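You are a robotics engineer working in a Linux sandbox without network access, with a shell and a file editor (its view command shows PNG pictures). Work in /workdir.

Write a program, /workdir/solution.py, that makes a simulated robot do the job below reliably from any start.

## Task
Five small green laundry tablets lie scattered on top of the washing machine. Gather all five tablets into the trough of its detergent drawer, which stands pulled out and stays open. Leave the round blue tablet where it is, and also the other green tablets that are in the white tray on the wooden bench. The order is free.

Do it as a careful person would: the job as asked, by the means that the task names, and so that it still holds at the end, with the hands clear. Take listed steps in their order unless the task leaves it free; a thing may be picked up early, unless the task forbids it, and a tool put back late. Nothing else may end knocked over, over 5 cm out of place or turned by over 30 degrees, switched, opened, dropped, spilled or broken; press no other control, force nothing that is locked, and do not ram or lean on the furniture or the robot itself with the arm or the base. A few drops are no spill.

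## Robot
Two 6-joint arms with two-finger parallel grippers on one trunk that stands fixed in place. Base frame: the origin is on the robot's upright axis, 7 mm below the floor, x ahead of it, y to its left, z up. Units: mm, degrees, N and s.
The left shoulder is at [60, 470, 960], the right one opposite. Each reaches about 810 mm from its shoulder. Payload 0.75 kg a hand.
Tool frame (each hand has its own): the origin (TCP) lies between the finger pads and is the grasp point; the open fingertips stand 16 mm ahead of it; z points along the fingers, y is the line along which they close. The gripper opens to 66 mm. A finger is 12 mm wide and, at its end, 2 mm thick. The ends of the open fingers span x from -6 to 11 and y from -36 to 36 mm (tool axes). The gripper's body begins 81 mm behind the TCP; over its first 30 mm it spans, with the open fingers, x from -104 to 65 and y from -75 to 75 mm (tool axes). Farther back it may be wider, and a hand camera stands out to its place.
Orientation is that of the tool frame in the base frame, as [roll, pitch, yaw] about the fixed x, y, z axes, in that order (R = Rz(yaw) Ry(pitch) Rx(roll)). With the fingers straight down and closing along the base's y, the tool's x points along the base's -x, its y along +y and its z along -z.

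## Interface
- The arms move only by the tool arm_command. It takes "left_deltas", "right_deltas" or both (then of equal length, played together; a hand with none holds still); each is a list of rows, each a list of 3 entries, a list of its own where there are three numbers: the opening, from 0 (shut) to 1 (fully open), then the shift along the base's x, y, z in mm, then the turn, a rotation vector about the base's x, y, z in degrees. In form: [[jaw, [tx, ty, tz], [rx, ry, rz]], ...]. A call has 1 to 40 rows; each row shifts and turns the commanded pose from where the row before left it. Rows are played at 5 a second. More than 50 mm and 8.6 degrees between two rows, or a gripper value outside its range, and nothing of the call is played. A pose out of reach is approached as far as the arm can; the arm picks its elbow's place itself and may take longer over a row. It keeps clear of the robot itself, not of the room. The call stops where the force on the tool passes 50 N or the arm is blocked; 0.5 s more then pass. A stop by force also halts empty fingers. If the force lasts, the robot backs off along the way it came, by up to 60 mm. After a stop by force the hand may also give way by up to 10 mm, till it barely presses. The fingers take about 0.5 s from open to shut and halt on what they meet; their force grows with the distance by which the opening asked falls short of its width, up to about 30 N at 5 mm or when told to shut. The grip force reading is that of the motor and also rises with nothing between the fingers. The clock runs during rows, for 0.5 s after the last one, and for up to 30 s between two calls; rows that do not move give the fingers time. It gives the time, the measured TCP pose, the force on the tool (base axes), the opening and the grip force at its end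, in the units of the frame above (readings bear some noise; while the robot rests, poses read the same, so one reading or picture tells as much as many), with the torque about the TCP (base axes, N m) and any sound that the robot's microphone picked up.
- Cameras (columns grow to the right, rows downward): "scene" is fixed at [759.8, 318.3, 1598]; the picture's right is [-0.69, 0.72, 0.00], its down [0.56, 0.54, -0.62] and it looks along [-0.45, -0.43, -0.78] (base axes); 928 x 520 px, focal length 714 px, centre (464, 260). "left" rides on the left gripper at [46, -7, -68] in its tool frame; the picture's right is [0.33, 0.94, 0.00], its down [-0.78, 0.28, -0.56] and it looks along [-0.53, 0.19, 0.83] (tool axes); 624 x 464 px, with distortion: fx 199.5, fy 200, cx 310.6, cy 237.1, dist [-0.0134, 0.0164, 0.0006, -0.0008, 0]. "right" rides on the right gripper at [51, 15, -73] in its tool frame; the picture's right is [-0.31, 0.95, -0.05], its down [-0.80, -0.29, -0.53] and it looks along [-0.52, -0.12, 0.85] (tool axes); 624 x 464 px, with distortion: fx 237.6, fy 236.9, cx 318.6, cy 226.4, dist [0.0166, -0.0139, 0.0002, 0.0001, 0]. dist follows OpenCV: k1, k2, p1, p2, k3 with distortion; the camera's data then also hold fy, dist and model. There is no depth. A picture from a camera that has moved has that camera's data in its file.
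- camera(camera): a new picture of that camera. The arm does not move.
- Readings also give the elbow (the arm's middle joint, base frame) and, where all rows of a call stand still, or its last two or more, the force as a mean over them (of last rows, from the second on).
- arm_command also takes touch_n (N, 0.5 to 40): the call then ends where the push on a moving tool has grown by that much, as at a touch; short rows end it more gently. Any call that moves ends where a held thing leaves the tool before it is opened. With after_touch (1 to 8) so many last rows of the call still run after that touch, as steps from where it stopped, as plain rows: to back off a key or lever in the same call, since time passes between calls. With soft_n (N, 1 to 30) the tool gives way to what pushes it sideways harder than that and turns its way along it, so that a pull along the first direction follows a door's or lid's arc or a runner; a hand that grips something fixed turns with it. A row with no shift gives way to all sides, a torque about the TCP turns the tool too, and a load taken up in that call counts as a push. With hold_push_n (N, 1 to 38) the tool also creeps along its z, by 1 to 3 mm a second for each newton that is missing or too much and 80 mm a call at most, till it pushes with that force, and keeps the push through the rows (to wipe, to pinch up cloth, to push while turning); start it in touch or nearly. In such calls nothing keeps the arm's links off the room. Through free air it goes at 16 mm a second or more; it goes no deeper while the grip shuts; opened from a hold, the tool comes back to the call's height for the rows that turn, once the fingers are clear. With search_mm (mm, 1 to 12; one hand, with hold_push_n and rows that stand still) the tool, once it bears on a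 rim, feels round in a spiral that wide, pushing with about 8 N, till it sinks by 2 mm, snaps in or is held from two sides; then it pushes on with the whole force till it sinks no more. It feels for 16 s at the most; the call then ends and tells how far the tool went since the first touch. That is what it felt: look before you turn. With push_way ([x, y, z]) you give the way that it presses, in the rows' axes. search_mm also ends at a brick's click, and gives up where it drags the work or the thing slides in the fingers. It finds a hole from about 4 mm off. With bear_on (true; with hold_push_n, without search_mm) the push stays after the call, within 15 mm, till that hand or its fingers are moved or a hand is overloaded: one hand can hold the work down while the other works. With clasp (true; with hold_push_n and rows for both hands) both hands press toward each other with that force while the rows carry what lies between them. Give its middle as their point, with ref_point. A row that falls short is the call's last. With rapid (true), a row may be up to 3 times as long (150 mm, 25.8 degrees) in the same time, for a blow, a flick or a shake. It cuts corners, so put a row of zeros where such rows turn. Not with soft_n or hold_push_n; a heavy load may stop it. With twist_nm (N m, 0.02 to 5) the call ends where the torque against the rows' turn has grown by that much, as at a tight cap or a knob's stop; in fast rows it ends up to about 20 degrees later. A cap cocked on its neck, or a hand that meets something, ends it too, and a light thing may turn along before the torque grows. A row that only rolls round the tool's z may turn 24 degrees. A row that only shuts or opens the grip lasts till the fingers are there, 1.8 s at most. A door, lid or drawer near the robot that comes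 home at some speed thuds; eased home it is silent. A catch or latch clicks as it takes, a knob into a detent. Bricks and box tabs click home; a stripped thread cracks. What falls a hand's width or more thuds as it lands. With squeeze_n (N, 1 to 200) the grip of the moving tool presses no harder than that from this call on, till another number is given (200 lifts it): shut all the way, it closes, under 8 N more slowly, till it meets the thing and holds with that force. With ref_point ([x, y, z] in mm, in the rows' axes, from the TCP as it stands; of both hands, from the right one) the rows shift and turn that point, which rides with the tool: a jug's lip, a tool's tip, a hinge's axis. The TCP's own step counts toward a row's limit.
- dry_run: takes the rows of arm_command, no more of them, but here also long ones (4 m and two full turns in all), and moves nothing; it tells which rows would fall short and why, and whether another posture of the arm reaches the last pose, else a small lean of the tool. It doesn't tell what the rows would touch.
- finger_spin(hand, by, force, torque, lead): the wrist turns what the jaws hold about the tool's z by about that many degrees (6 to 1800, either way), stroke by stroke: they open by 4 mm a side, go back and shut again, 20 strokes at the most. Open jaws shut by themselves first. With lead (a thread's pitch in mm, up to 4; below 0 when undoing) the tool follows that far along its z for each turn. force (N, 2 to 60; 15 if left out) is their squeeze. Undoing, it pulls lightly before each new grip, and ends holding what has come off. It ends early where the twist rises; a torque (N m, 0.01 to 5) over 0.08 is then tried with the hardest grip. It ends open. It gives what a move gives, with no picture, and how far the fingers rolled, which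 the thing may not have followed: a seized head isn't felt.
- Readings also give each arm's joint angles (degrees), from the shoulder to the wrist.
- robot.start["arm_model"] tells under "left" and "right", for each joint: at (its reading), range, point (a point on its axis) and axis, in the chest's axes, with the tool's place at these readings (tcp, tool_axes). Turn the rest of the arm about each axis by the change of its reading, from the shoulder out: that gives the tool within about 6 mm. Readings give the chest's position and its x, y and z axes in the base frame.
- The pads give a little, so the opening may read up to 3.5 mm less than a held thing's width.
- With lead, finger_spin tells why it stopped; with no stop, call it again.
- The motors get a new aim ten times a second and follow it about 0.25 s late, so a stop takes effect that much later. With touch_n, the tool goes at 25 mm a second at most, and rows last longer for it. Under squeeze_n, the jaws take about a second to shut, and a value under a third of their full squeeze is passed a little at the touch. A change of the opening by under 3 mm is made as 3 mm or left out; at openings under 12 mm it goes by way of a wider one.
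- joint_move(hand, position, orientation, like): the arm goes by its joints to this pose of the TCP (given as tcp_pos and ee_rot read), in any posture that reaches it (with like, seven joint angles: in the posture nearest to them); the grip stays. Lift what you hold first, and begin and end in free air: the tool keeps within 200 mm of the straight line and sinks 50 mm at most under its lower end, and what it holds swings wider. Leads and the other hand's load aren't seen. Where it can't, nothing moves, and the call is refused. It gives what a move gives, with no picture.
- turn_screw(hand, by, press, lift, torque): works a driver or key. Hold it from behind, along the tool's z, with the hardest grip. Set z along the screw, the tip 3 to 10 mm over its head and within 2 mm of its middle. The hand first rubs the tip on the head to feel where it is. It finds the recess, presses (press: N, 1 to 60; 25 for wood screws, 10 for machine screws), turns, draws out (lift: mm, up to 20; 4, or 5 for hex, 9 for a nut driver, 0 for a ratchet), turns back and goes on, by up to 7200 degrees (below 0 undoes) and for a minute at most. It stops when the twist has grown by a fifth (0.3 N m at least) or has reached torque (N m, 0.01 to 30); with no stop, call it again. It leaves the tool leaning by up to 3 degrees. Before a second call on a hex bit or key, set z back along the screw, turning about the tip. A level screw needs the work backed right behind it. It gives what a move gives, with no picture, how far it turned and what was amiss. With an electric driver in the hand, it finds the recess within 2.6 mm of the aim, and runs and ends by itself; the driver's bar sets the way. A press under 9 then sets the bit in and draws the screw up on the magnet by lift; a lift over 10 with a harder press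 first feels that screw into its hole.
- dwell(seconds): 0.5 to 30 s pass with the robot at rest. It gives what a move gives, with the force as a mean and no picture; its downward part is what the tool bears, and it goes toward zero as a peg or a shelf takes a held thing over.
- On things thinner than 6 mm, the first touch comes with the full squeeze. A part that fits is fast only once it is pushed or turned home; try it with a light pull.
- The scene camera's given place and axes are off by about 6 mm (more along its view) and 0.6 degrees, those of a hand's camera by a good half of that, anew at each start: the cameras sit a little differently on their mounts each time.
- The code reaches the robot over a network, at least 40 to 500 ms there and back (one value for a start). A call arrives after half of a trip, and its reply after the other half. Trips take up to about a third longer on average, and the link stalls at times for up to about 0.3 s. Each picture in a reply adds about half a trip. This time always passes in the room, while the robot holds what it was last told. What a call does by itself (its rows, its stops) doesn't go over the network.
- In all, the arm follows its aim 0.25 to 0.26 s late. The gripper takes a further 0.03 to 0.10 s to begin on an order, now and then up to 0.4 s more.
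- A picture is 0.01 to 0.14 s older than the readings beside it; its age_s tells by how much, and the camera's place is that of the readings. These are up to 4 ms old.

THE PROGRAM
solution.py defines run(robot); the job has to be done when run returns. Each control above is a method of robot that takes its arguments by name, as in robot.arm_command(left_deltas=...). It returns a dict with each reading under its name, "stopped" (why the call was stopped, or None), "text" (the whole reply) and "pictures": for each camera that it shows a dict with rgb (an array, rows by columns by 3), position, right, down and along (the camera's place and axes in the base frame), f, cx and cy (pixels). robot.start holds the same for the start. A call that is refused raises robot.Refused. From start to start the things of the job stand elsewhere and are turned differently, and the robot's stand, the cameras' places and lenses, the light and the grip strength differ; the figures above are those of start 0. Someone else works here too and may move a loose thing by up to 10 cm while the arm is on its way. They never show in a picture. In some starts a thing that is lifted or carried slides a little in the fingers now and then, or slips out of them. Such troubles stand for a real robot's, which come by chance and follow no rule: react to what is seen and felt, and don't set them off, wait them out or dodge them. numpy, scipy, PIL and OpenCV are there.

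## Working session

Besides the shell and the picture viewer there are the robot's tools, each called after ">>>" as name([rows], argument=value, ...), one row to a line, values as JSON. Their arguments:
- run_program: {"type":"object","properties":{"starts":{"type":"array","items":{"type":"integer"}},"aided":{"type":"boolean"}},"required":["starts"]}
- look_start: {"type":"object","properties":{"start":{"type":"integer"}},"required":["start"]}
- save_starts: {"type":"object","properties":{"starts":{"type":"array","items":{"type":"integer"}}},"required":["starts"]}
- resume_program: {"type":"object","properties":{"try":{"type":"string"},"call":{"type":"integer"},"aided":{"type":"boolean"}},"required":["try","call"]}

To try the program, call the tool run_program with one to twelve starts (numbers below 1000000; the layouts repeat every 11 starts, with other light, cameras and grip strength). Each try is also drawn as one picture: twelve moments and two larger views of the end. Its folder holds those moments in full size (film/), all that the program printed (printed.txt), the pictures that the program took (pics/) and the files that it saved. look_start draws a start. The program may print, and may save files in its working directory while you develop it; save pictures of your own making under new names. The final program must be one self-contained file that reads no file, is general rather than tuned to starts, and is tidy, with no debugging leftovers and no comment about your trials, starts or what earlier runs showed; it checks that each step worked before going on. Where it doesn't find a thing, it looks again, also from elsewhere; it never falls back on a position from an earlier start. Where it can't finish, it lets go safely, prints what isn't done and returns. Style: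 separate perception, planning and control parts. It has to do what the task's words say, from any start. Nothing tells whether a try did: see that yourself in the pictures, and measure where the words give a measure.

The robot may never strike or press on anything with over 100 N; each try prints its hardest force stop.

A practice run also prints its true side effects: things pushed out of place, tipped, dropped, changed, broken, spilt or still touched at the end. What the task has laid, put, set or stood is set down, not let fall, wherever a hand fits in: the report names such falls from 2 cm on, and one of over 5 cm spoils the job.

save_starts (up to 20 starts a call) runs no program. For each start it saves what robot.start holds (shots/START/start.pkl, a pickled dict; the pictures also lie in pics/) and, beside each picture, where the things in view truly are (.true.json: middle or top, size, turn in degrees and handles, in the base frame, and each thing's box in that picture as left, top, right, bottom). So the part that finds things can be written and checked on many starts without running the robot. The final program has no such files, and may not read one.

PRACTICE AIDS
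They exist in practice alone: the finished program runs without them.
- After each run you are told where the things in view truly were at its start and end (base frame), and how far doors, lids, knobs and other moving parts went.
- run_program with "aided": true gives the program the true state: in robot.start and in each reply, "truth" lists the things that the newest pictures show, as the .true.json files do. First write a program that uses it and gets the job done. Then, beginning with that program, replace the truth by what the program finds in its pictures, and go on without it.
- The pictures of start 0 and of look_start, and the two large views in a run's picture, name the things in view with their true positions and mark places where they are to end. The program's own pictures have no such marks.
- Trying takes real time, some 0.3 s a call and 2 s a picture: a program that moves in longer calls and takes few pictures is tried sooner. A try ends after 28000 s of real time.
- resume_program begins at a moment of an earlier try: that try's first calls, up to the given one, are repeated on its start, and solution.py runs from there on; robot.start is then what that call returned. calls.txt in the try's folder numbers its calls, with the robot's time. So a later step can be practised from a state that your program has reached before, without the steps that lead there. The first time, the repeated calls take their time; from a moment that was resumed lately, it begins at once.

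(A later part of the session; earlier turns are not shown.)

```bash
cd /workdir; python3 -c "
import cv2,numpy as np
ims=[cv2.imread(f'shots/{i}/pics/000_{c}.png') for i in range(1,7) for c in ['left','right']]
cv2.imwrite(f'/tmp/m0.png',np.vstack([np.hstack(ims[3*r:3*r+3]) for r in range(4)]))
import pickle
from scipy.spatial.transform import Rotation as Ro
np.set_printoptions(precision=2,suppress=True,linewidth=200)
for i in range(20):
  s=pickle.load(open(f'shots/{i}/start.pkl','rb'))
  for h in ['left','right']:
    R=Ro.from_euler('xyz',s[h+'_ee_rot'],degrees=True).as_matrix();p=s['pictures'][h]
    print(i,h,R.T@(p['position']-s[h+'_tcp_pos']),R.T@p['right'],R.T@p['along'],p['f'],p['dist'],s[h+'_gripper_width'])
"
```

```text
0 left [ 44.46  -6.68 -68.15] [0.33 0.94 0.  ] [-0.53  0.19  0.82] 199.5 [-0.01  0.02  0.   -0.    0.  ] 66.0
0 right [ 50.75  14.45 -71.58] [-0.31  0.95 -0.05] [-0.52 -0.12  0.85] 237.6 [ 0.02 -0.01  0.    0.    0.  ] 66.0
1 left [ 49.09  -7.7  -71.49] [0.18 0.98 0.01] [-0.58  0.1   0.81] 262.7 [-0.06  0.01 -0.   -0.    0.  ] 66.0
1 right [ 48.46  10.98 -72.93] [-0.29  0.96 -0.02] [-0.63 -0.18  0.75] 243.0 [-0.05  0.03 -0.    0.    0.  ] 66.0
2 left [ 49.72 -14.14 -70.85] [ 0.15  0.99 -0.03] [-0.57  0.11  0.81] 217.6 [-0.02  0.01  0.    0.    0.  ] 66.1
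2 right [ 48.66  11.83 -68.73] [-0.24  0.97  0.08] [-0.62 -0.21  0.76] 328.2 [-0.06 -0.02 -0.   -0.    0.  ] 66.1
3 left [ 49.21 -18.56 -70.37] [0.25 0.97 0.05] [-0.57  0.11  0.81] 264.7 [-0.06  0.01 -0.    0.    0.  ] 66.1
3 right [ 52.49  12.47 -68.  ] [-0.23  0.97  0.11] [-0.58 -0.22  0.78] 218.7 [-0.01  0.02 -0.   -0.    0.  ] 66.1
4 left [ 45.55 -18.56 -68.65] [ 0.27  0.96 -0.04] [-0.59  0.2   0.78] 234.0 [0.01 0.01 0.   0.   0.  ] 66.0
4 right [ 51.27  12.88 -68.09] [-0.19  0.98  0.  ] [-0.53 -0.1   0.84] 244.3 [-0.02 -0.01 -0.    0.    0.  ] 66.0
5 left [ 49.38 -14.67 -70.06] [0.23 0.97 0.  ] [-0.61  0.15  0.78] 231.0 [ 0.01 -0.01  0.    0.    0.  ] 66.0
5 right [ 47.4   13.15 -71.71] [-0.19  0.98  0.05] [-0.61 -0.15  0.78] 219.3 [ 0.01 -0.01 -0.   -0.    0.  ] 66.0
6 left [ 53.31 -17.28 -71.38] [ 0.19  0.98 -0.02] [-0.51  0.12  0.85] 229.0 [-0.05  0.02 -0.    0.    0.  ] 65.9
6 right [ 50.93   8.56 -71.29] [-0.24  0.97 -0.02] [-0.54 -0.12  0.83] 231.1 [ 0.01 -0.01 -0.    0.    0.  ] 65.9
7 left [ 46.83 -16.76 -70.53] [ 0.23  0.97 -0.07] [-0.56  0.2   0.8 ] 224.9 [-0.01  0.01 -0.   -0.    0.  ] 65.9
7 right [ 50.2    6.98 -73.1 ] [-0.16  0.99  0.  ] [-0.61 -0.1   0.79] 206.1 [-0.02  0.02 -0.   -0.    0.  ] 65.9
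8 left [ 45.36 -11.25 -68.23] [ 0.26  0.96 -0.09] [-0.57  0.22  0.79] 216.6 [-0.06  0.02 -0.    0.    0.  ] 66.0
8 right [ 53.52  14.56 -71.09] [-0.25  0.97  0.01] [-0.62 -0.17  0.76] 249.5 [ 0.   -0.01 -0.    0.    0.  ] 66.0
9 left [ 47.83 -12.86 -70.98] [ 0.2   0.98 -0.07] [-0.58  0.18  0.79] 220.8 [-0.02  0.01 -0.    0.    0.  ] 66.1
9 right [ 56.74  11.19 -72.69] [-0.24  0.97 -0.07] [-0.56 -0.08  0.83] 202.1 [-0.02  0.02  0.   -0.    0.  ] 66.1
10 left [ 45.69 -15.07 -70.24] [0.19 0.98 0.01] [-0.61  0.11  0.78] 230.6 [-0.03  0.01 -0.    0.    0.  ] 66.0
10 right [ 52.69  10.3  -70.02] [-0.27  0.96 -0.04] [-0.56 -0.12  0.82] 233.0 [-0.03  0.01  0.   -0.    0.  ] 66.0
11 left [ 51.66 -10.79 -68.94] [ 0.19  0.98 -0.01] [-0.61  0.13  0.78] 238.8 [ 0.   -0.01  0.    0.    0.  ] 66.1
11 right [ 48.18  13.49 -68.21] [-0.27  0.96 -0.07] [-0.57 -0.09  0.82] 235.8 [-0.02  0.   -0.    0.    0.  ] 66.1
12 left [ 54.03  -9.33 -69.68] [0.32 0.94 0.09] [-0.57  0.12  0.81] 199.6 [-0.04  0.02  0.    0.    0.  ] 65.9
12 right [ 51.76  18.3  -68.99] [-0.31  0.95 -0.06] [-0.56 -0.13  0.82] 251.9 [-0.05  0.01 -0.    0.    0.  ] 65.9
13 left [ 49.87 -15.39 -71.38] [0.23 0.97 0.05] [-0.57  0.1   0.82] 193.6 [ 0.  0.  0. -0.  0.] 66.0
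13 right [ 47.09   5.67 -67.67] [-0.31  0.95 -0.09] [-0.55 -0.11  0.83] 223.9 [-0.05  0.02 -0.    0.    0.  ] 66.0
14 left [ 48.54 -12.93 -73.52] [ 0.22  0.97 -0.02] [-0.52  0.14  0.84] 226.8 [-0.06  0.02  0.   -0.    0.  ] 66.0
14 right [ 54.31   8.51 -72.63] [-0.14  0.99  0.01] [-0.62 -0.1   0.78] 282.5 [-0.03 -0.01  0.    0.    0.  ] 66.0
15 left [ 51.48 -13.99 -69.89] [0.27 0.96 0.09] [-0.64  0.1   0.76] 196.8 [-0.02  0.01 -0.   -0.    0.  ] 66.0
15 right [ 49.21   7.81 -67.96] [-0.31  0.95 -0.08] [-0.57 -0.12  0.81] 223.0 [-0.02  0.   -0.    0.    0.  ] 66.0
16 left [ 55.48 -11.55 -73.65] [ 0.25  0.97 -0.03] [-0.63  0.19  0.75] 212.0 [ 0.01  0.02 -0.    0.    0.  ] 66.0
16 right [ 52.69   9.75 -69.46] [-0.29  0.96  0.06] [-0.51 -0.21  0.83] 286.6 [-0.06  0.   -0.   -0.    0.  ] 66.0
17 left [ 53.28  -8.78 -70.98] [0.32 0.95 0.01] [-0.57  0.18  0.8 ] 202.6 [ 0.  0. -0.  0.  0.] 65.9
17 right [ 54.79   8.4  -69.72] [-0.22  0.97 -0.05] [-0.63 -0.1   0.77] 224.8 [-0.01  0.   -0.    0.    0.  ] 65.9
18 left [ 47.32 -13.3  -73.37] [0.23 0.97 0.03] [-0.63  0.12  0.77] 234.0 [-0.    0.02 -0.   -0.    0.  ] 65.9
18 right [ 50.92  13.68 -68.59] [-0.23  0.97 -0.02] [-0.64 -0.13  0.76] 264.5 [-0.03 -0.    0.    0.    0.  ] 65.9
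19 left [ 54.1  -10.55 -71.94] [ 0.33  0.94 -0.02] [-0.56  0.21  0.8 ] 208.6 [-0.06  0.03  0.    0.    0.  ] 66.1
19 right [ 45.9    9.68 -68.91] [-0.24  0.97 -0.07] [-0.6  -0.09  0.79] 249.5 [-0.04  0.01  0.    0.    0.  ] 66.1
```

View /tmp/m0.png

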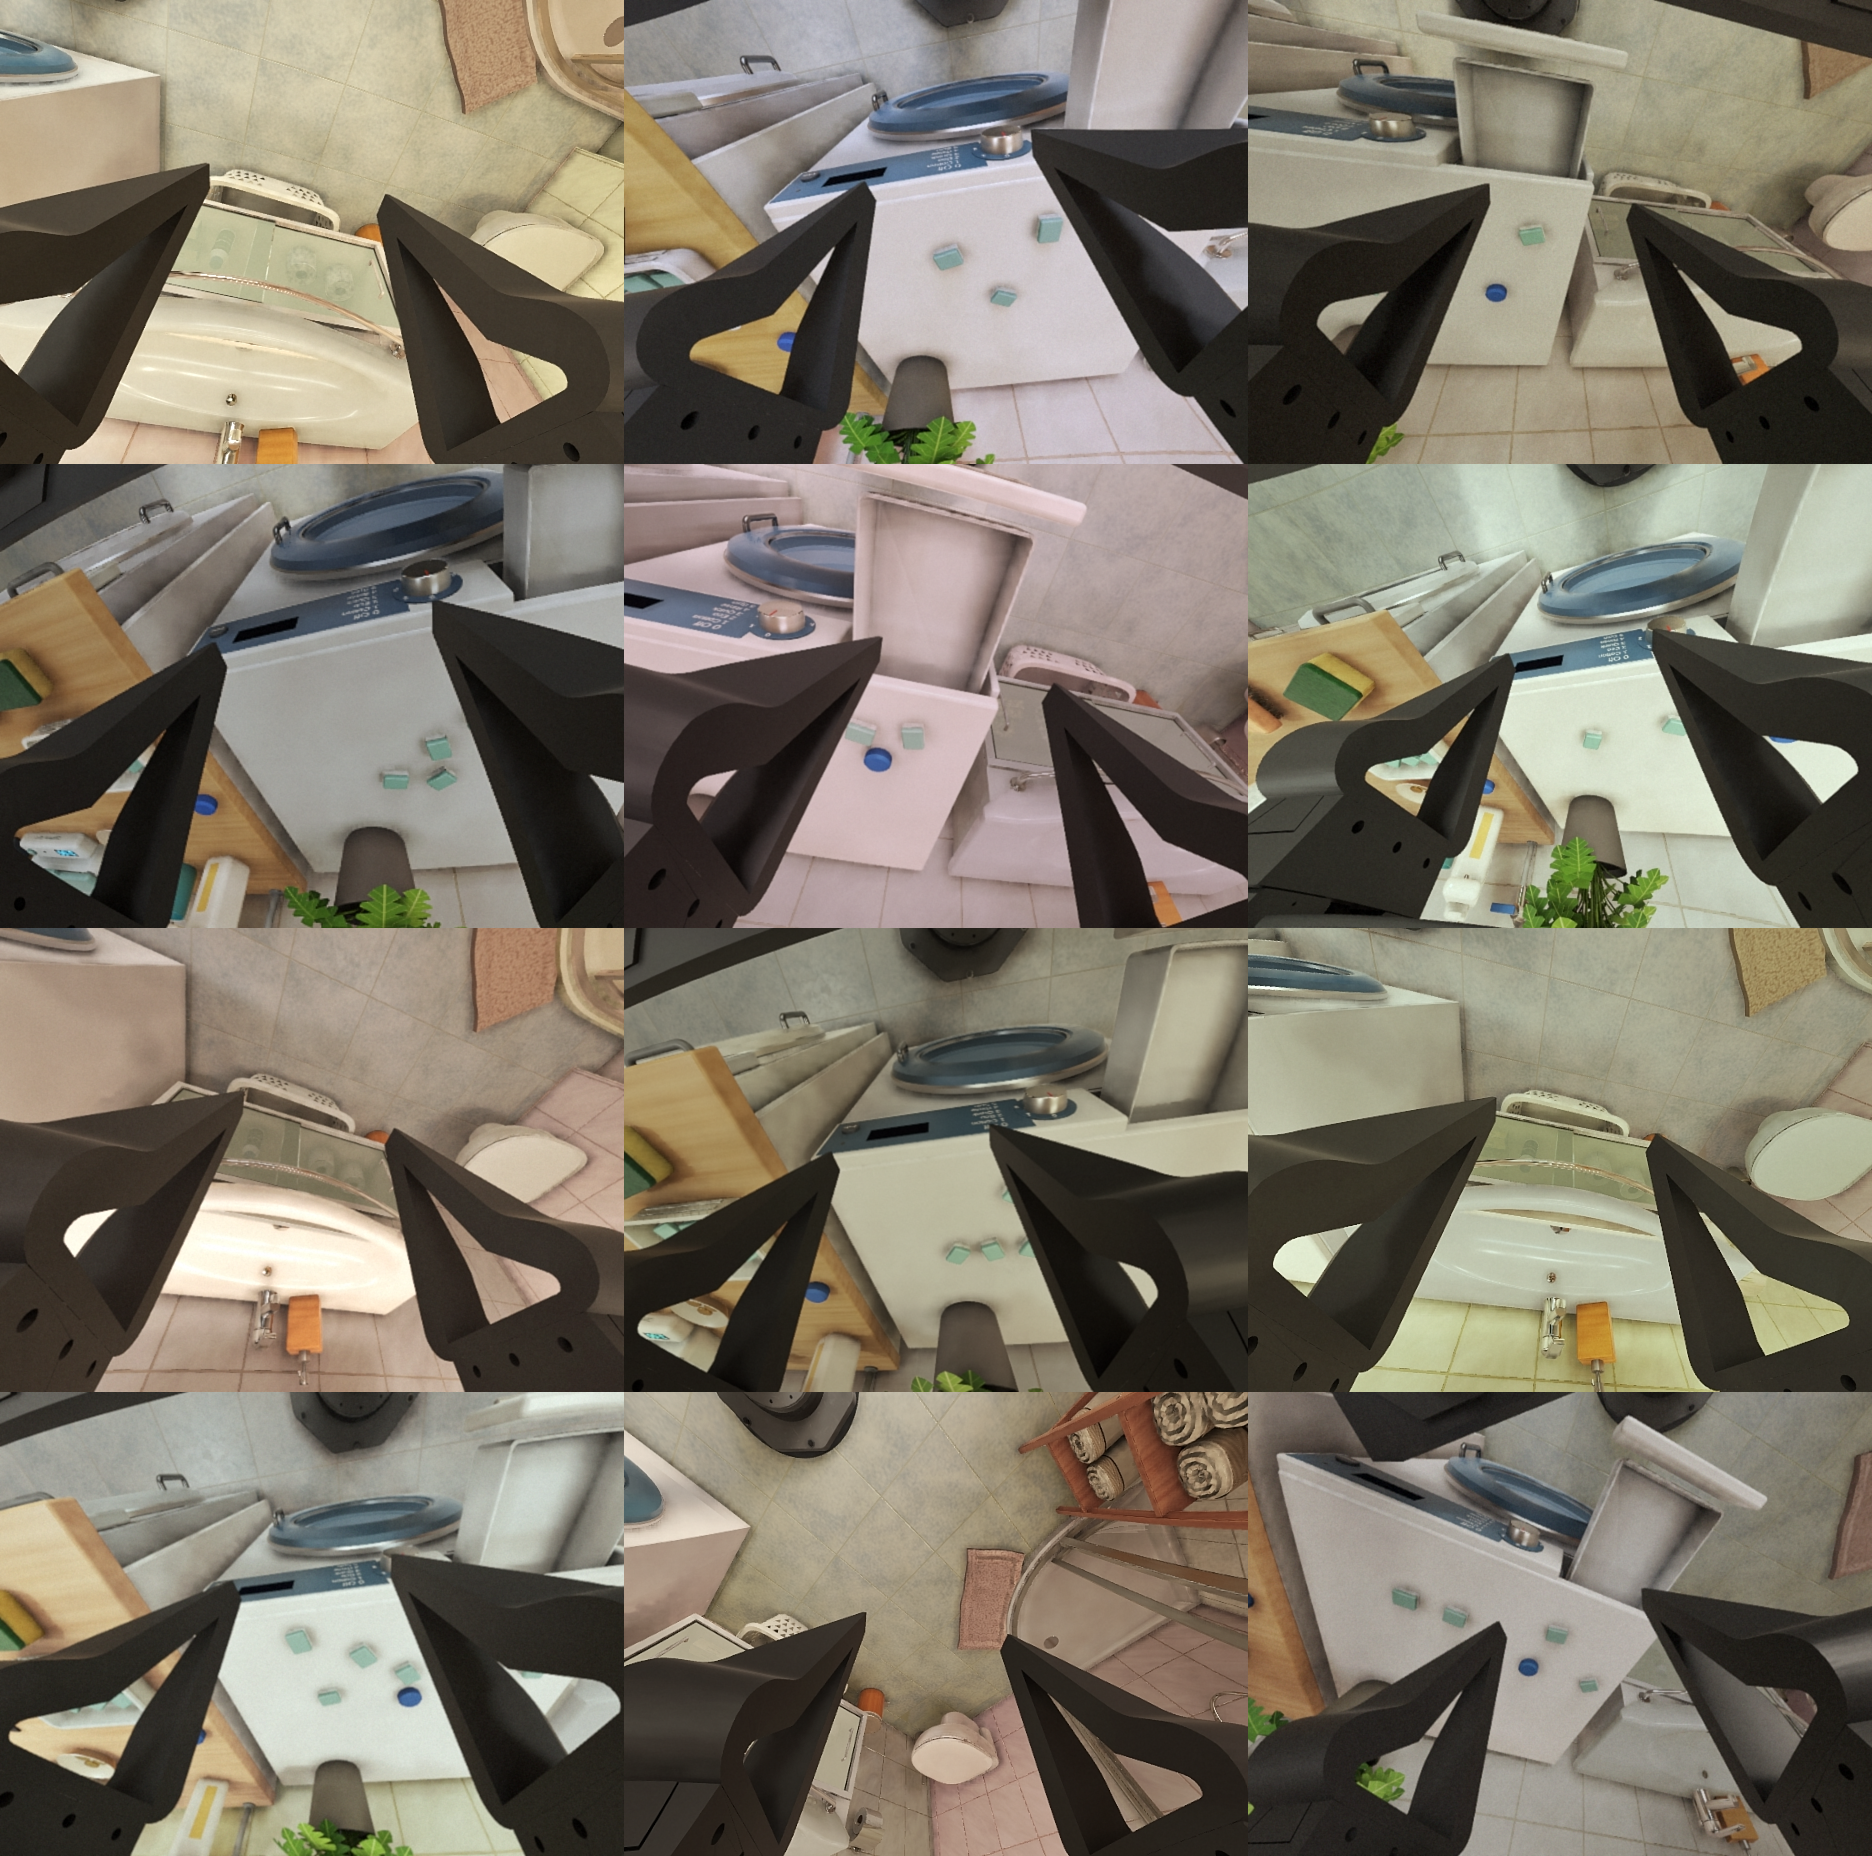

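```bash
cd /workdir; cat > solution.py <<'E'
import numpy as np, pickle, time, os
from scipy.spatial.transform import Rotation as Ro
np.set_printoptions(precision=1,suppress=True,linewidth=200)
def rot(e): return Ro.from_euler('xyz',e,degrees=True).as_matrix()
def tool(az,tilt):
    return Ro.from_euler('z',az,degrees=True).as_matrix()@Ro.from_euler('y',-tilt,degrees=True).as_matrix()@np.diag([-1.,1,-1])
def run(robot):
    print(os.getcwd(), [a for a in dir(robot) if not a.startswith('_')])
    s=robot.start; log=[]
    print(s['truth'])
    cmd={h:[np.array(s[h+'_tcp_pos']),rot(s[h+'_ee_rot'])] for h in('left','right')}
    def go(h,p,R,jaw=1,step=30,**kw):
        d=np.array(p)-cmd[h][0]; w=Ro.from_matrix(R@cmd[h][1].T).as_rotvec(degrees=True)
        n=int(max(1,np.ceil(np.linalg.norm(d)/step),np.ceil(np.linalg.norm(w)/7)))
        t=time.time()
        r=robot.arm_command(**{h+'_deltas':[[jaw,(d/n).tolist(),(w/n).tolist()]]*n},**kw)
        cmd[h]=[np.array(p,float),R]
        print(h,np.array(p),'err',np.array(r[h+'_tcp_pos'])-p,Ro.from_matrix(rot(r[h+'_ee_rot'])@R.T).as_rotvec(degrees=True),'F',r[h+'_wrist_force'],r['stopped'],r['clock'],list(r.get('pictures',{})),round(time.time()-t,1),r[h+'_joint angles'],r[h+'_gripper_width'])
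        return r
    def pic(c):
        t=time.time();r=robot.camera(camera=c); 
        r=dict(r); r['pictures']={k:dict(v) for k,v in r['pictures'].items()}
        log.append(r); print('pic',time.time()-t)
    tr=s['truth']
    things=tr if isinstance(tr,list) else tr['things']
    d=[t for t in things if t['name'].startswith('inside')][0]['top']
    r=go('right',[250,-400,1100],tool(0,0)); print(r['text']); print(r.keys())
    for p,az,t,j in [([d[0],d[1],1050],0,0,1),([d[0],d[1],980],0,0,1),([d[0],d[1],920],0,0,.42),([d[0],d[1],920],-45,0,.42),([d[0],d[1],920],-90,0,1),([d[0],d[1]+80,950],-90,0,1),([d[0]+40,d[1]+200,930],-90,15,1),([d[0]+50,d[1],1000],-150,0,1),([d[0]+60,d[1],1000],0,-20,0),([480,100,960],-30,15,1),([540,50,950],-40,30,1),([580,0,940],-40,45,1)]:
        go('left',p,tool(az,t),j); pic('left'); pic('scene')
    for k in range(3): go('left',[580,0,940],tool(-40,45))
    for k in range(6): go('left',[580,2*k+2,940],tool(-40,45))
    for k in range(6): go('left',[580,12,942+2*k],tool(-40,45))
    for k in range(6): go('left',[580,12,950-2*k],tool(-40,45))
    print(robot.dry_run(left_deltas=[[1,[200,0,0],[0,0,0]]]))
    pickle.dump(log,open('log.pkl','wb'))
E
```

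```text
(no output)
```

>>> run_program(starts=[0], aided=true)

```text
start 0: the program ran to its end; ended at 43 s after 59 calls; force stops 0; side effects: none; picture: runs/002_start0/film.png
truly, at the start (base frame, mm): laundry tablet middle [485.0, 171.0, 877.0], turned 57.0 degrees; inside of the detergent drawer top [319.0, 103.0, 770.0], turned -83.0 degrees; laundry tablet middle [553.0, 75.0, 877.0], turned 39.0 degrees; laundry tablet middle [541.0, -18.0, 877.0], turned 46.0 degrees; laundry tablet middle [507.0, -163.0, 877.0], turned 132.0 degrees; laundry tablet middle [646.0, -106.0, 877.0], turned -40.0 degrees; detergent drawer middle [315.0, 103.0, 799.0], slid to 178.1 (shut 0.0, open 200.0); washing machine programme dial middle [399.0, -71.0, 810.0], turned to 0.0 degrees (shut 0.0, open 250.0); cistern tablet middle [614.0, 44.0, 878.0], turned -83.0 degrees; sponge middle [388.0, -504.0, 923.0]
truly, at the end (base frame, mm): laundry tablet middle [485.0, 171.0, 877.0], turned 57.0 degrees; inside of the detergent drawer top [319.0, 103.0, 770.0], turned -83.0 degrees; laundry tablet middle [553.0, 75.0, 877.0], turned 39.0 degrees; laundry tablet middle [541.0, -18.0, 877.0], turned 46.0 degrees; laundry tablet middle [507.0, -163.0, 877.0], turned 132.0 degrees; laundry tablet middle [646.0, -106.0, 877.0], turned -40.0 degrees; cistern tablet middle [614.0, 44.0, 878.0], turned -84.0 degrees; washing machine programme dial middle [399.0, -71.0, 810.0], turned to 0.0 degrees (shut 0.0, open 250.0); sponge middle [388.0, -504.0, 923.0]; detergent drawer middle [315.0, 103.0, 799.0], slid to 178.1 (shut 0.0, open 200.0); laundry tablet middle [509.0, -485.0, 919.0], turned -83.0 degrees; laundry tablet middle [514.0, -529.0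, 919.0], turned -74.0 degrees; pod tray middle [539.0, -526.0, 924.0], turned -83.0 degrees; washing machine start button middle [439.0, -343.0, 797.0], slid to -0.0 (shut 0.0, open 3.0); laundry tablet middle [558.0, -479.0, 919.0], turned -56.0 degrees; laundry tablet middle [519.0, -574.0, 919.0], turned -65.0 degrees
truly, parts that move: detergent drawer slides from 0 (shut) to 200 (open) mm: 178.1 at the start, 178.1 to 178.1 on the way, 178.1 at the end; washing machine programme dial turns from 0 (shut) to 250 (open) degrees: 0 at the start, 0 to 0 on the way, 0 at the end; washing machine start button slides from 0 (shut) to 3 (open) mm: -0 at the start, -0 to -0 on the way, -0 at the end
ure reaches the last pose from here)', 'truth': [{'name': 'laundry tablet', 'centre': [485.0, 171.0, 877.0], 'size': [36.0, 28.0, 17.0], 'yaw': 57.0, 'tilt': 0, 'foot_top_z': [869.0, 886.0]}, {'name': 'inside of the detergent drawer', 'top': [319.0, 103.0, 770.0], 'size': [140.0, 130.0], 'yaw': -83.0}, {'name': 'laundry tablet', 'centre': [553.0, 75.0, 877.0], 'size': [36.0, 28.0, 17.0], 'yaw': 39.0, 'tilt': 0, 'foot_top_z': [869.0, 886.0]}, {'name': 'laundry tablet', 'centre': [541.0, -18.0, 877.0], 'size': [36.0, 28.0, 17.0], 'yaw': 46.0, 'tilt': 0, 'foot_top_z': [869.0, 886.0]}, {'name': 'laundry tablet', 'centre': [507.0, -163.0, 877.0], 'size': [36.0, 28.0, 17.0], 'yaw': 132.0, 'tilt': 0, 'foot_top_z': [869.0, 886.0]}, {'name': 'laundry tablet', 'centre': [646.0, -106.0, 877.0], 'size': [36.0, 28.0, 17.0], 'yaw': -40.0, 'tilt': 0, 'foot_top_z': [869.0, 886.0]}, {'name': 'cistern tablet', 'centre': [614.0, 44.0, 878.0], 'size': [40.0, 40.0, 18.0], 'yaw': -84.0, 'tilt': 0, 'foot_top_z': [869.0, 887.0]}, {'name': 'washing machine programme dial', 'centre': [399.0, -71.0, 810.0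], 'handles': [[397.0, -72.0, 810.0]], 'moves': 'turns', 'axis': [0.99, 0.11, 0.0], 'pivot': [410.0, -70.0, 810.0], 'now': 0.0, 'shut_open': [0.0, 250.0]}, {'name': 'sponge', 'centre': [388.0, -504.0, 923.0], 'corners': [[438.0, -522.0, 910.0], [385.0, -450.0, 910.0], [337.0, -485.0, 910.0], [390.0, -558.0, 936.0]], 'top_z': 939.0}, {'name': 'detergent drawer', 'centre': [315.0, 103.0, 799.0], 'handles': [[208.0, 91.0, 771.0]], 'moves': 'slides', 'axis': [-0.99, -0.11, 0.0], 'now': 178.1, 'shut_open': [0.0, 200.0]}, {'name': 'laundry tablet', 'centre': [509.0, -485.0, 919.0], 'size': [36.0, 28.0, 17.0], 'yaw': -83.0, 'tilt': 0, 'foot_top_z': [911.0, 928.0]}, {'name': 'laundry tablet', 'centre': [514.0, -529.0, 919.0], 'size': [36.0, 28.0, 17.0], 'yaw': -74.0, 'tilt': 0, 'foot_top_z': [911.0, 928.0]}, {'name': 'pod tray', 'centre': [539.0, -526.0, 924.0], 'size': [170.0, 120.0, 35.0], 'yaw': -83.0, 'tilt': 0, 'foot_top_z': [907.0, 942.0]}, {'name': 'laundry tablet', 'centre': [558.0, -479.0, 919.0], 'size': [36.0, 28.0, 17.0], 'yaw': -56.0, 'tilt': 0, 'foot_top_z': [911.0, 928.0]}, {'name': 'laundry tablet', 'centre': [519.0, -574.0, 919.0], 'size': [36.0, 28.0, 17.0], 'yaw': -65.0, 'tilt': 0, 'foot_top_z': [911.0, 928.0]}, {'name': 'laundry tablet', 'centre': [563.0, -524.0, 919.0], 'size': [36.0, 28.0, 17.0], 'yaw': -47.0, 'tilt': 0, 'foot_top_z': [911.0, 928.0]}], 'pictures': {}}
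```

```bash
cd /workdir; ls runs/002_start0 runs/002_start0/pics | head -30; cut -c1-420 runs/002_start0/printed.txt; head -5 runs/002_start0/calls.txt | cut -c1-200
```

```text
runs/002_start0:
calls.txt
film
film.png
log.pkl
pics
printed.txt
solution.py

runs/002_start0/pics:
000_left.json
000_left.png
000_right.json
000_right.png
000_scene.json
000_scene.png
003_left.json
003_left.png
004_scene.json
004_scene.png
006_left.json
006_left.png
007_scene.json
007_scene.png
009_left.json
009_left.png
010_scene.json
010_scene.png
012_left.json
012_left.png
/workdir/runs/002_start0 ['Refused', 'start']
[{'name': 'laundry tablet', 'centre': [485.0, 171.0, 877.0], 'size': [36.0, 28.0, 17.0], 'yaw': 57.0, 'tilt': 0, 'foot_top_z': [869.0, 886.0]}, {'name': 'inside of the detergent drawer', 'top': [319.0, 103.0, 770.0], 'size': [140.0, 130.0], 'yaw': -83.0}, {'name': 'laundry tablet', 'centre': [553.0, 75.0, 877.0], 'size': [36.0, 28.0, 17.0], 'yaw': 39.0, 'tilt': 0, 'foot_top_z': [869.0, 886.0]}, {'name': 'laundry tabl
right [ 250 -400 1100] err [2.5 0.9 2.8] [ 0.4  0.3 -0. ] F [9.3, 4.9, 6.4] None 2.6 [] 2.7 [19.8, -28.4, 0.0, 108.8, 0.5, 99.8, 19.8] 66.0
clock: 2.6
left_tcp_pos: [260.5, 126.6, 1094.0]
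left_ee_rot: [179.5, -0.5, 179.9]
left_wrist_force: [0.2, -0.4, 1.2]
left_torque: [0.1, -0.06, 0.03]
left_gripper_width: 66.0
left_grip_force: 0.1
left_joint angles: [59.6, 8.6, 0.0, 72.6, 0.3, 99.6, 59.5]
left_elbow: [112.0, 381.0, 1247.9]
right_tcp_pos: [252.5, -399.1, 1102.8]
right_ee_rot: [179.6, -0.3, -180.0]
right_wrist_force: [9.3, 4.9, 6.4]
right_torque: [0.06, -0.34, -0.07]
right_gripper_width: 66.0
right_grip_force: 0.0
right_joint angles: [19.8, -28.4, 0.0, 108.8, 0.5, 99.8, 19.8]
right_elbow: [-25.1, -500.8, 1252.0]
right joints allow a turn about the tool's z of: [150.0, -190.0]
chest position: [0.1, -0.1, 960.1]
chest axes: [[1.0, 0.0, 0.0], [0.0, 1.0, 0.0], [0.0, 0.0, 1.0]]
dict_keys(['stopped', 'text', 'clock', 'left_tcp_pos', 'left_ee_rot', 'left_wrist_force', 'left_torque', 'left_gripper_width', 'left_grip_force', 'left_joint angles', 'left_elbow', 'right_tcp_pos', 'right_ee_rot', 'right_wrist_force', 'right_torque', 'right_gripper_width', 'right_grip_force', 'right_joint angles', 'right_elbow', "right joints allow a turn about the tool's z of", 'chest position', 'chest axes', 'truth
left [ 319.  103. 1050.] err [-3.2  4.7  1.1] [ 0.3  0.3 -0.2] F [-9.5, 12.8, -6.9] None 3.8 [] 1.1 [54.7, 17.2, 0.0, 68.7, 0.1, 94.5, 54.5] 66.0
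pic 0.6116092205047607
pic 0.5762054920196533
left [319. 103. 980.] err [-0.3  1.2  5.9] [-0.4 -0.2 -0.2] F [0.6, -1.7, 6.5] None 5.1 [] 1.2 [54.7, 18.0, 0.0, 79.9, 0.1, 81.7, 54.4] 66.0
pic 0.5438957214355469
pic 0.5932013988494873
left [319. 103. 920.] err [-0.4  1.6  6.3] [-0.4 -0.2 -0.2] F [1.3, -1.8, 5.1] None 6.3 [] 1.0 [54.7, 20.5, 0.0, 87.7, 0.1, 71.3, 54.4] 28.1
pic 0.5209662914276123
pic 0.5662436485290527
left [319. 103. 920.] err [-2.   2.7  3.3] [-0.7  0.6  0.2] F [-6.0, 8.1, 0.2] None 8.4 [] 2.1 [54.4, 20.6, 0.0, 88.2, 0.9, 71.0, 9.3] 28.1
pic 0.5754482746124268
pic 0.5611608028411865
left [319. 103. 920.] err [-2.1  3.8  2.3] [0.1 1.2 0.5] F [-6.0, 9.4, -1.1] None 10.6 [] 2.0 [54.4, 21.2, 0.0, 87.6, 0.9, 72.1, -35.5] 66.0
pic 0.5425412654876709
pic 0.5619494915008545
left [319. 183. 950.] err [-0.5 -1.4 -5.9] [0.9 2.1 0. ] F [10.1, -10.8, -1.2] None 12.0 [] 1.2 [47.6, 10.3, 0.0, 99.3, 1.0, 72.6, -42.8] 66.0
pic 0.5274312496185303
pic 0.5565140247344971
left [359. 303. 930.] err [-2.2  2.  -3.6] [ 0.5  2.6 -0.4] F [13.0, -4.6, -0.7] None 13.9 [] 1.7 [20.6, 0.4, 0.0, 117.4, 16.7, 60.7, -77.5] 66.0
pic 0.58321213722229
pic 0.5865776538848877
left [ 369.  103. 1000.] err [-1.5  2.6  1. ] [0.9 1.6 0.4] F [-12.1, 14.6, -6.0] None 16.5 [] 2.7 [49.6, 25.5, 0.0, 65.4, 0.6, 90.9, -100.0] 66.0
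pic 0.5969805717468262
pic 0.5776574611663818
left [ 379.  103. 1000.] err [  0.4   0.4 -12.1] [ 0.9  1.1 -0.1] F [16.0, -14.1, 2.8] None 21.7 [] 5.6 [43.4, 40.3, 0.0, 45.1, 14.6, 110.3, 46.6] 0.0
pic 0.7099418640136719
pic 0.5675950050354004
left [480 100 960] err [ -2.4   0.3 -18.2] [0.8 2.7 0. ] F [18.0, -16.9, 1.2] None 23.9 [] 2.2 [42.2, 34.2, 0.0, 63.0, -2.1, 70.7, 12.7] 65.8
pic 0.5393798351287842
pic 0.604424238204956
left [540  50 950] err [-4.3  4.3 -1.8] [ 0.2  1.4 -0.3] F [-17.0, 13.8, -1.4] None 25.3 [] 1.2 [41.1, 39.5, 0.0, 56.3, 0.3, 55.4, 0.8] 65.8
pic 0.6304881572723389
pic 0.5800113677978516
left [580   0 940] err [-3.1  5.4 -4.3] [ 0.6  1.5 -0.5] F [-16.7, 16.7, 0.5] None 26.6 [] 1.3 [42.2, 47.1, 0.0, 50.6, -1.1, 38.9, 2.4] 65.8
pic 0.5670104026794434
pic 0.5759000778198242
left [580   0 940] err [-3.   4.6 -4.1] [ 0.3  1.3 -0.5] F [-16.6, 15.9, -0.9] None 27.6 [] 0.8 [42.2, 47.1, 0.0, 50.6, -1.4, 38.6, 2.7] 65.8
left [580   0 940] err [-3.   4.6 -4.1] [ 0.3  1.3 -0.5] F [-16.8, 16.7, -0.1] None 28.4 [] 0.8 [42.2, 47.1, 0.0, 50.6, -1.4, 38.6, 2.7] 65.8
left [580   0 940] err [-3.   4.6 -4.1] [ 0.3  1.3 -0.5] F [-17.2, 17.6, 0.5] None 29.2 [] 0.8 [42.2, 47.1, 0.0, 50.6, -1.4, 38.6, 2.7] 65.8
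left [580   2 940] err [-2.4  1.9 -3.4] [ 0.1  1.1 -0.5] F [-0.6, -0.1, 4.4] None 29.9 [] 0.8 [42.2, 47.1, 0.0, 50.6, -1.4, 38.3, 2.7] 65.8
left [580   4 940] err [-2.5  0.7 -4.8] [ 0.3  1.1 -0.6] F [7.6, -7.3, 4.3] None 30.7 [] 0.8 [42.2, 47.1, 0.0, 50.8, -1.2, 38.1, 2.4] 65.8
left [580   6 940] err [ -2.9   1.8 -13.5] [ 0.8  1.6 -0.5] F [12.1, -12.0, 2.7] None 31.5 [] 0.8 [42.0, 47.2, 0.0, 52.1, -1.0, 37.4, 2.1] 65.8
left [580   8 940] err [ -2.6   1.7 -17.2] [ 1.   1.8 -0.5] F [14.0, -13.6, 1.6] None 32.2 [] 0.8 [41.8, 47.2, 0.0, 52.7, -0.8, 37.2, 1.8] 65.8
left [580  10 940] err [ -2.7   2.  -21.7] [ 1.1  2.1 -0.7] F [16.6, -16.0, 1.5] None 33.0 [] 1.0 [41.6, 47.2, 0.0, 53.4, -0.4, 36.8, 1.3] 65.8
left [580  12 940] err [ -3.2   2.4 -26.9] [ 1.3  2.4 -0.7] F [19.5, -17.4, -0.6] None 33.8 [] 0.8 [41.4, 47.2, 0.0, 54.2, -0.1, 36.3, 1.0] 65.8
left [580  12 942] err [ -3.1   2.6 -29. ] [ 1.3  2.4 -0.7] F [9.5, -9.8, -4.8] None 34.5 [] 0.8 [41.4, 47.2, 0.0, 54.2, -0.1, 36.3, 1.0] 65.8
left [580  12 944] err [ -3.6   3.2 -31.8] [ 1.5  2.7 -0.7] F [1.2, -2.7, -7.6] None 35.3 [] 0.8 [41.4, 47.2, 0.0, 54.2, -0.1, 36.6, 0.9] 65.8
left [580  12 946] err [ -3.2   2.7 -30.8] [ 1.6  2.7 -0.8] F [-2.6, 2.0, -7.1] None 36.1 [] 0.9 [41.4, 47.2, 0.0, 53.7, 0.0, 37.2, 0.9] 65.8
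left [580  12 948] err [ -3.3   2.9 -32.3] [ 1.6  2.8 -0.7] F [-1.0, 1.2, -8.7] None 36.9 [] 0.8 [41.4, 47.2, 0.0, 53.6, 0.0, 37.5, 0.9] 65.8
left [580  12 950] err [ -3.6   3.1 -34.6] [ 1.7  2.9 -0.7] F [-0.4, 0.3, -8.2] None 37.6 [] 0.8 [41.4, 47.2, 0.0, 53.6, 0.0, 37.6, 0.9] 65.8
left [580  12 952] err [ -3.7   3.4 -34.9] [ 1.7  2.9 -0.7] F [0.2, -1.5, -8.4] None 38.4 [] 0.9 [41.4, 47.0, 0.0, 53.5, 0.0, 37.8, 0.8] 65.8
left [580  12 950] err [ -3.1   3.1 -31.2] [ 1.6  2.7 -0.8] F [-2.2, 1.4, -7.3] None 39.1 [] 0.7 [41.4, 47.0, 0.0, 53.2, 0.0, 37.9, 0.8] 65.8
left [580  12 948] err [ -2.9   3.  -29. ] [ 1.5  2.7 -0.8] F [8.6, -9.8, -3.2] None 39.9 [] 0.7 [41.4, 47.0, 0.0, 53.2, 0.0, 37.8, 0.9] 65.8
left [580  12 946] err [ -2.3   2.5 -26.4] [ 1.4  2.5 -0.8] F [11.4, -10.8, -1.8] None 40.7 [] 0.7 [41.3, 47.0, 0.0, 53.2, 0.0, 37.6, 0.9] 65.8
left [580  12 944] err [ -2.6   2.7 -26.5] [ 1.3  2.4 -0.7] F [20.4, -19.6, -2.0] None 41.5 [] 0.7 [41.3, 47.0, 0.0, 53.6, 0.0, 37.1, 0.9] 65.8
left [580  12 942] err [ -2.5   2.6 -25.1] [ 1.2  2.4 -0.7] F [19.8, -17.4, -1.1] None 42.2 [] 0.7 [41.3, 47.0, 0.0, 53.8, -0.1, 36.9, 0.9] 65.8
left [580  12 940] err [ -2.3   2.5 -23.4] [ 1.2  2.3 -0.7] F [17.3, -16.8, -0.6] None 43.0 [] 0.7 [41.3, 47.1, 0.0, 53.9, -0.1, 36.6, 0.9] 65.8
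{'stopped': None, 'text': 'left hand would fall short: row 1 (row 1: the arm is stretched; short by 144.0 mm and 0.0 degrees; no clear posture reaches the last pose from here)', 'left hand would fall short': 'row 1 (row 1: the arm is stretched; short by 144.0 mm and 0.0 degrees; no clear posture reaches the last pose from here)', 'truth': [{'name': 'laundry tablet', 'centre': [485.0, 171.0, 877.0], 'size': [36.0, 28.
1 2.6 s arm_command
2 3.8 s arm_command
3 3.8 s camera
4 3.9 s camera
5 5.1 s arm_command
```

View /workdir/runs/002_start0/film.png

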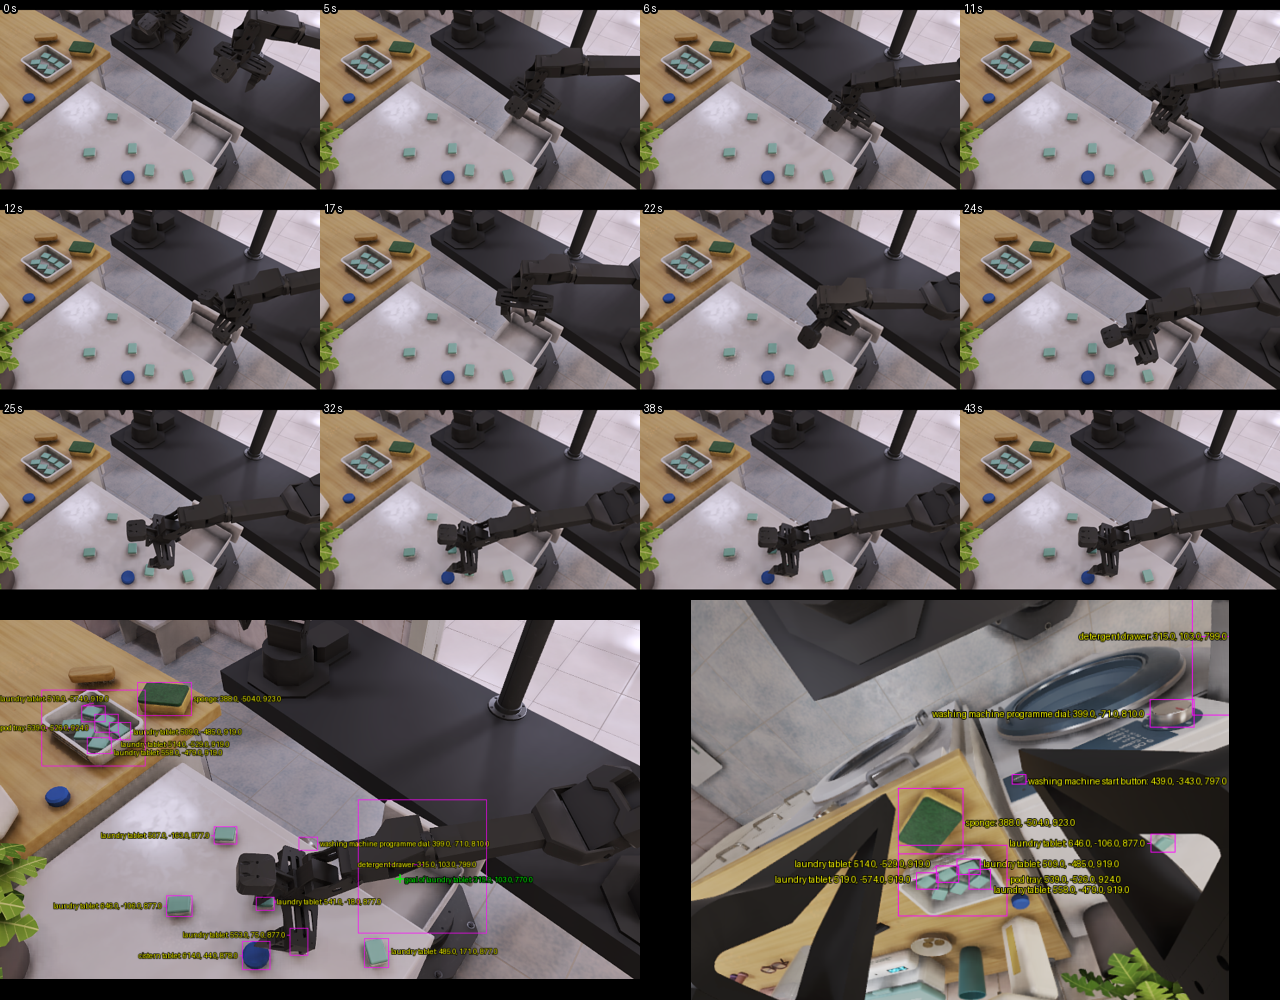

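```bash
cd /workdir; python3 -c "
import cv2,numpy as np,glob
f=sorted(glob.glob('runs/002_start0/pics/*_left.png'))[1:]
ims=[cv2.imread(x) for x in f]
cv2.imwrite(f'/tmp/m0.png',np.vstack([np.hstack(ims[3*r:3*r+3]) for r in range(4)]))
f=sorted(glob.glob('runs/002_start0/pics/*_scene.png'))[1:]
ims=[cv2.imread(f[i]) for i in (0,3,5,6,7,9)]
cv2.imwrite(f'/tmp/m1.png',np.vstack([np.hstack(ims[2*r:2*r+2]) for r in range(3)]))
"
```

```text
(no output)
```

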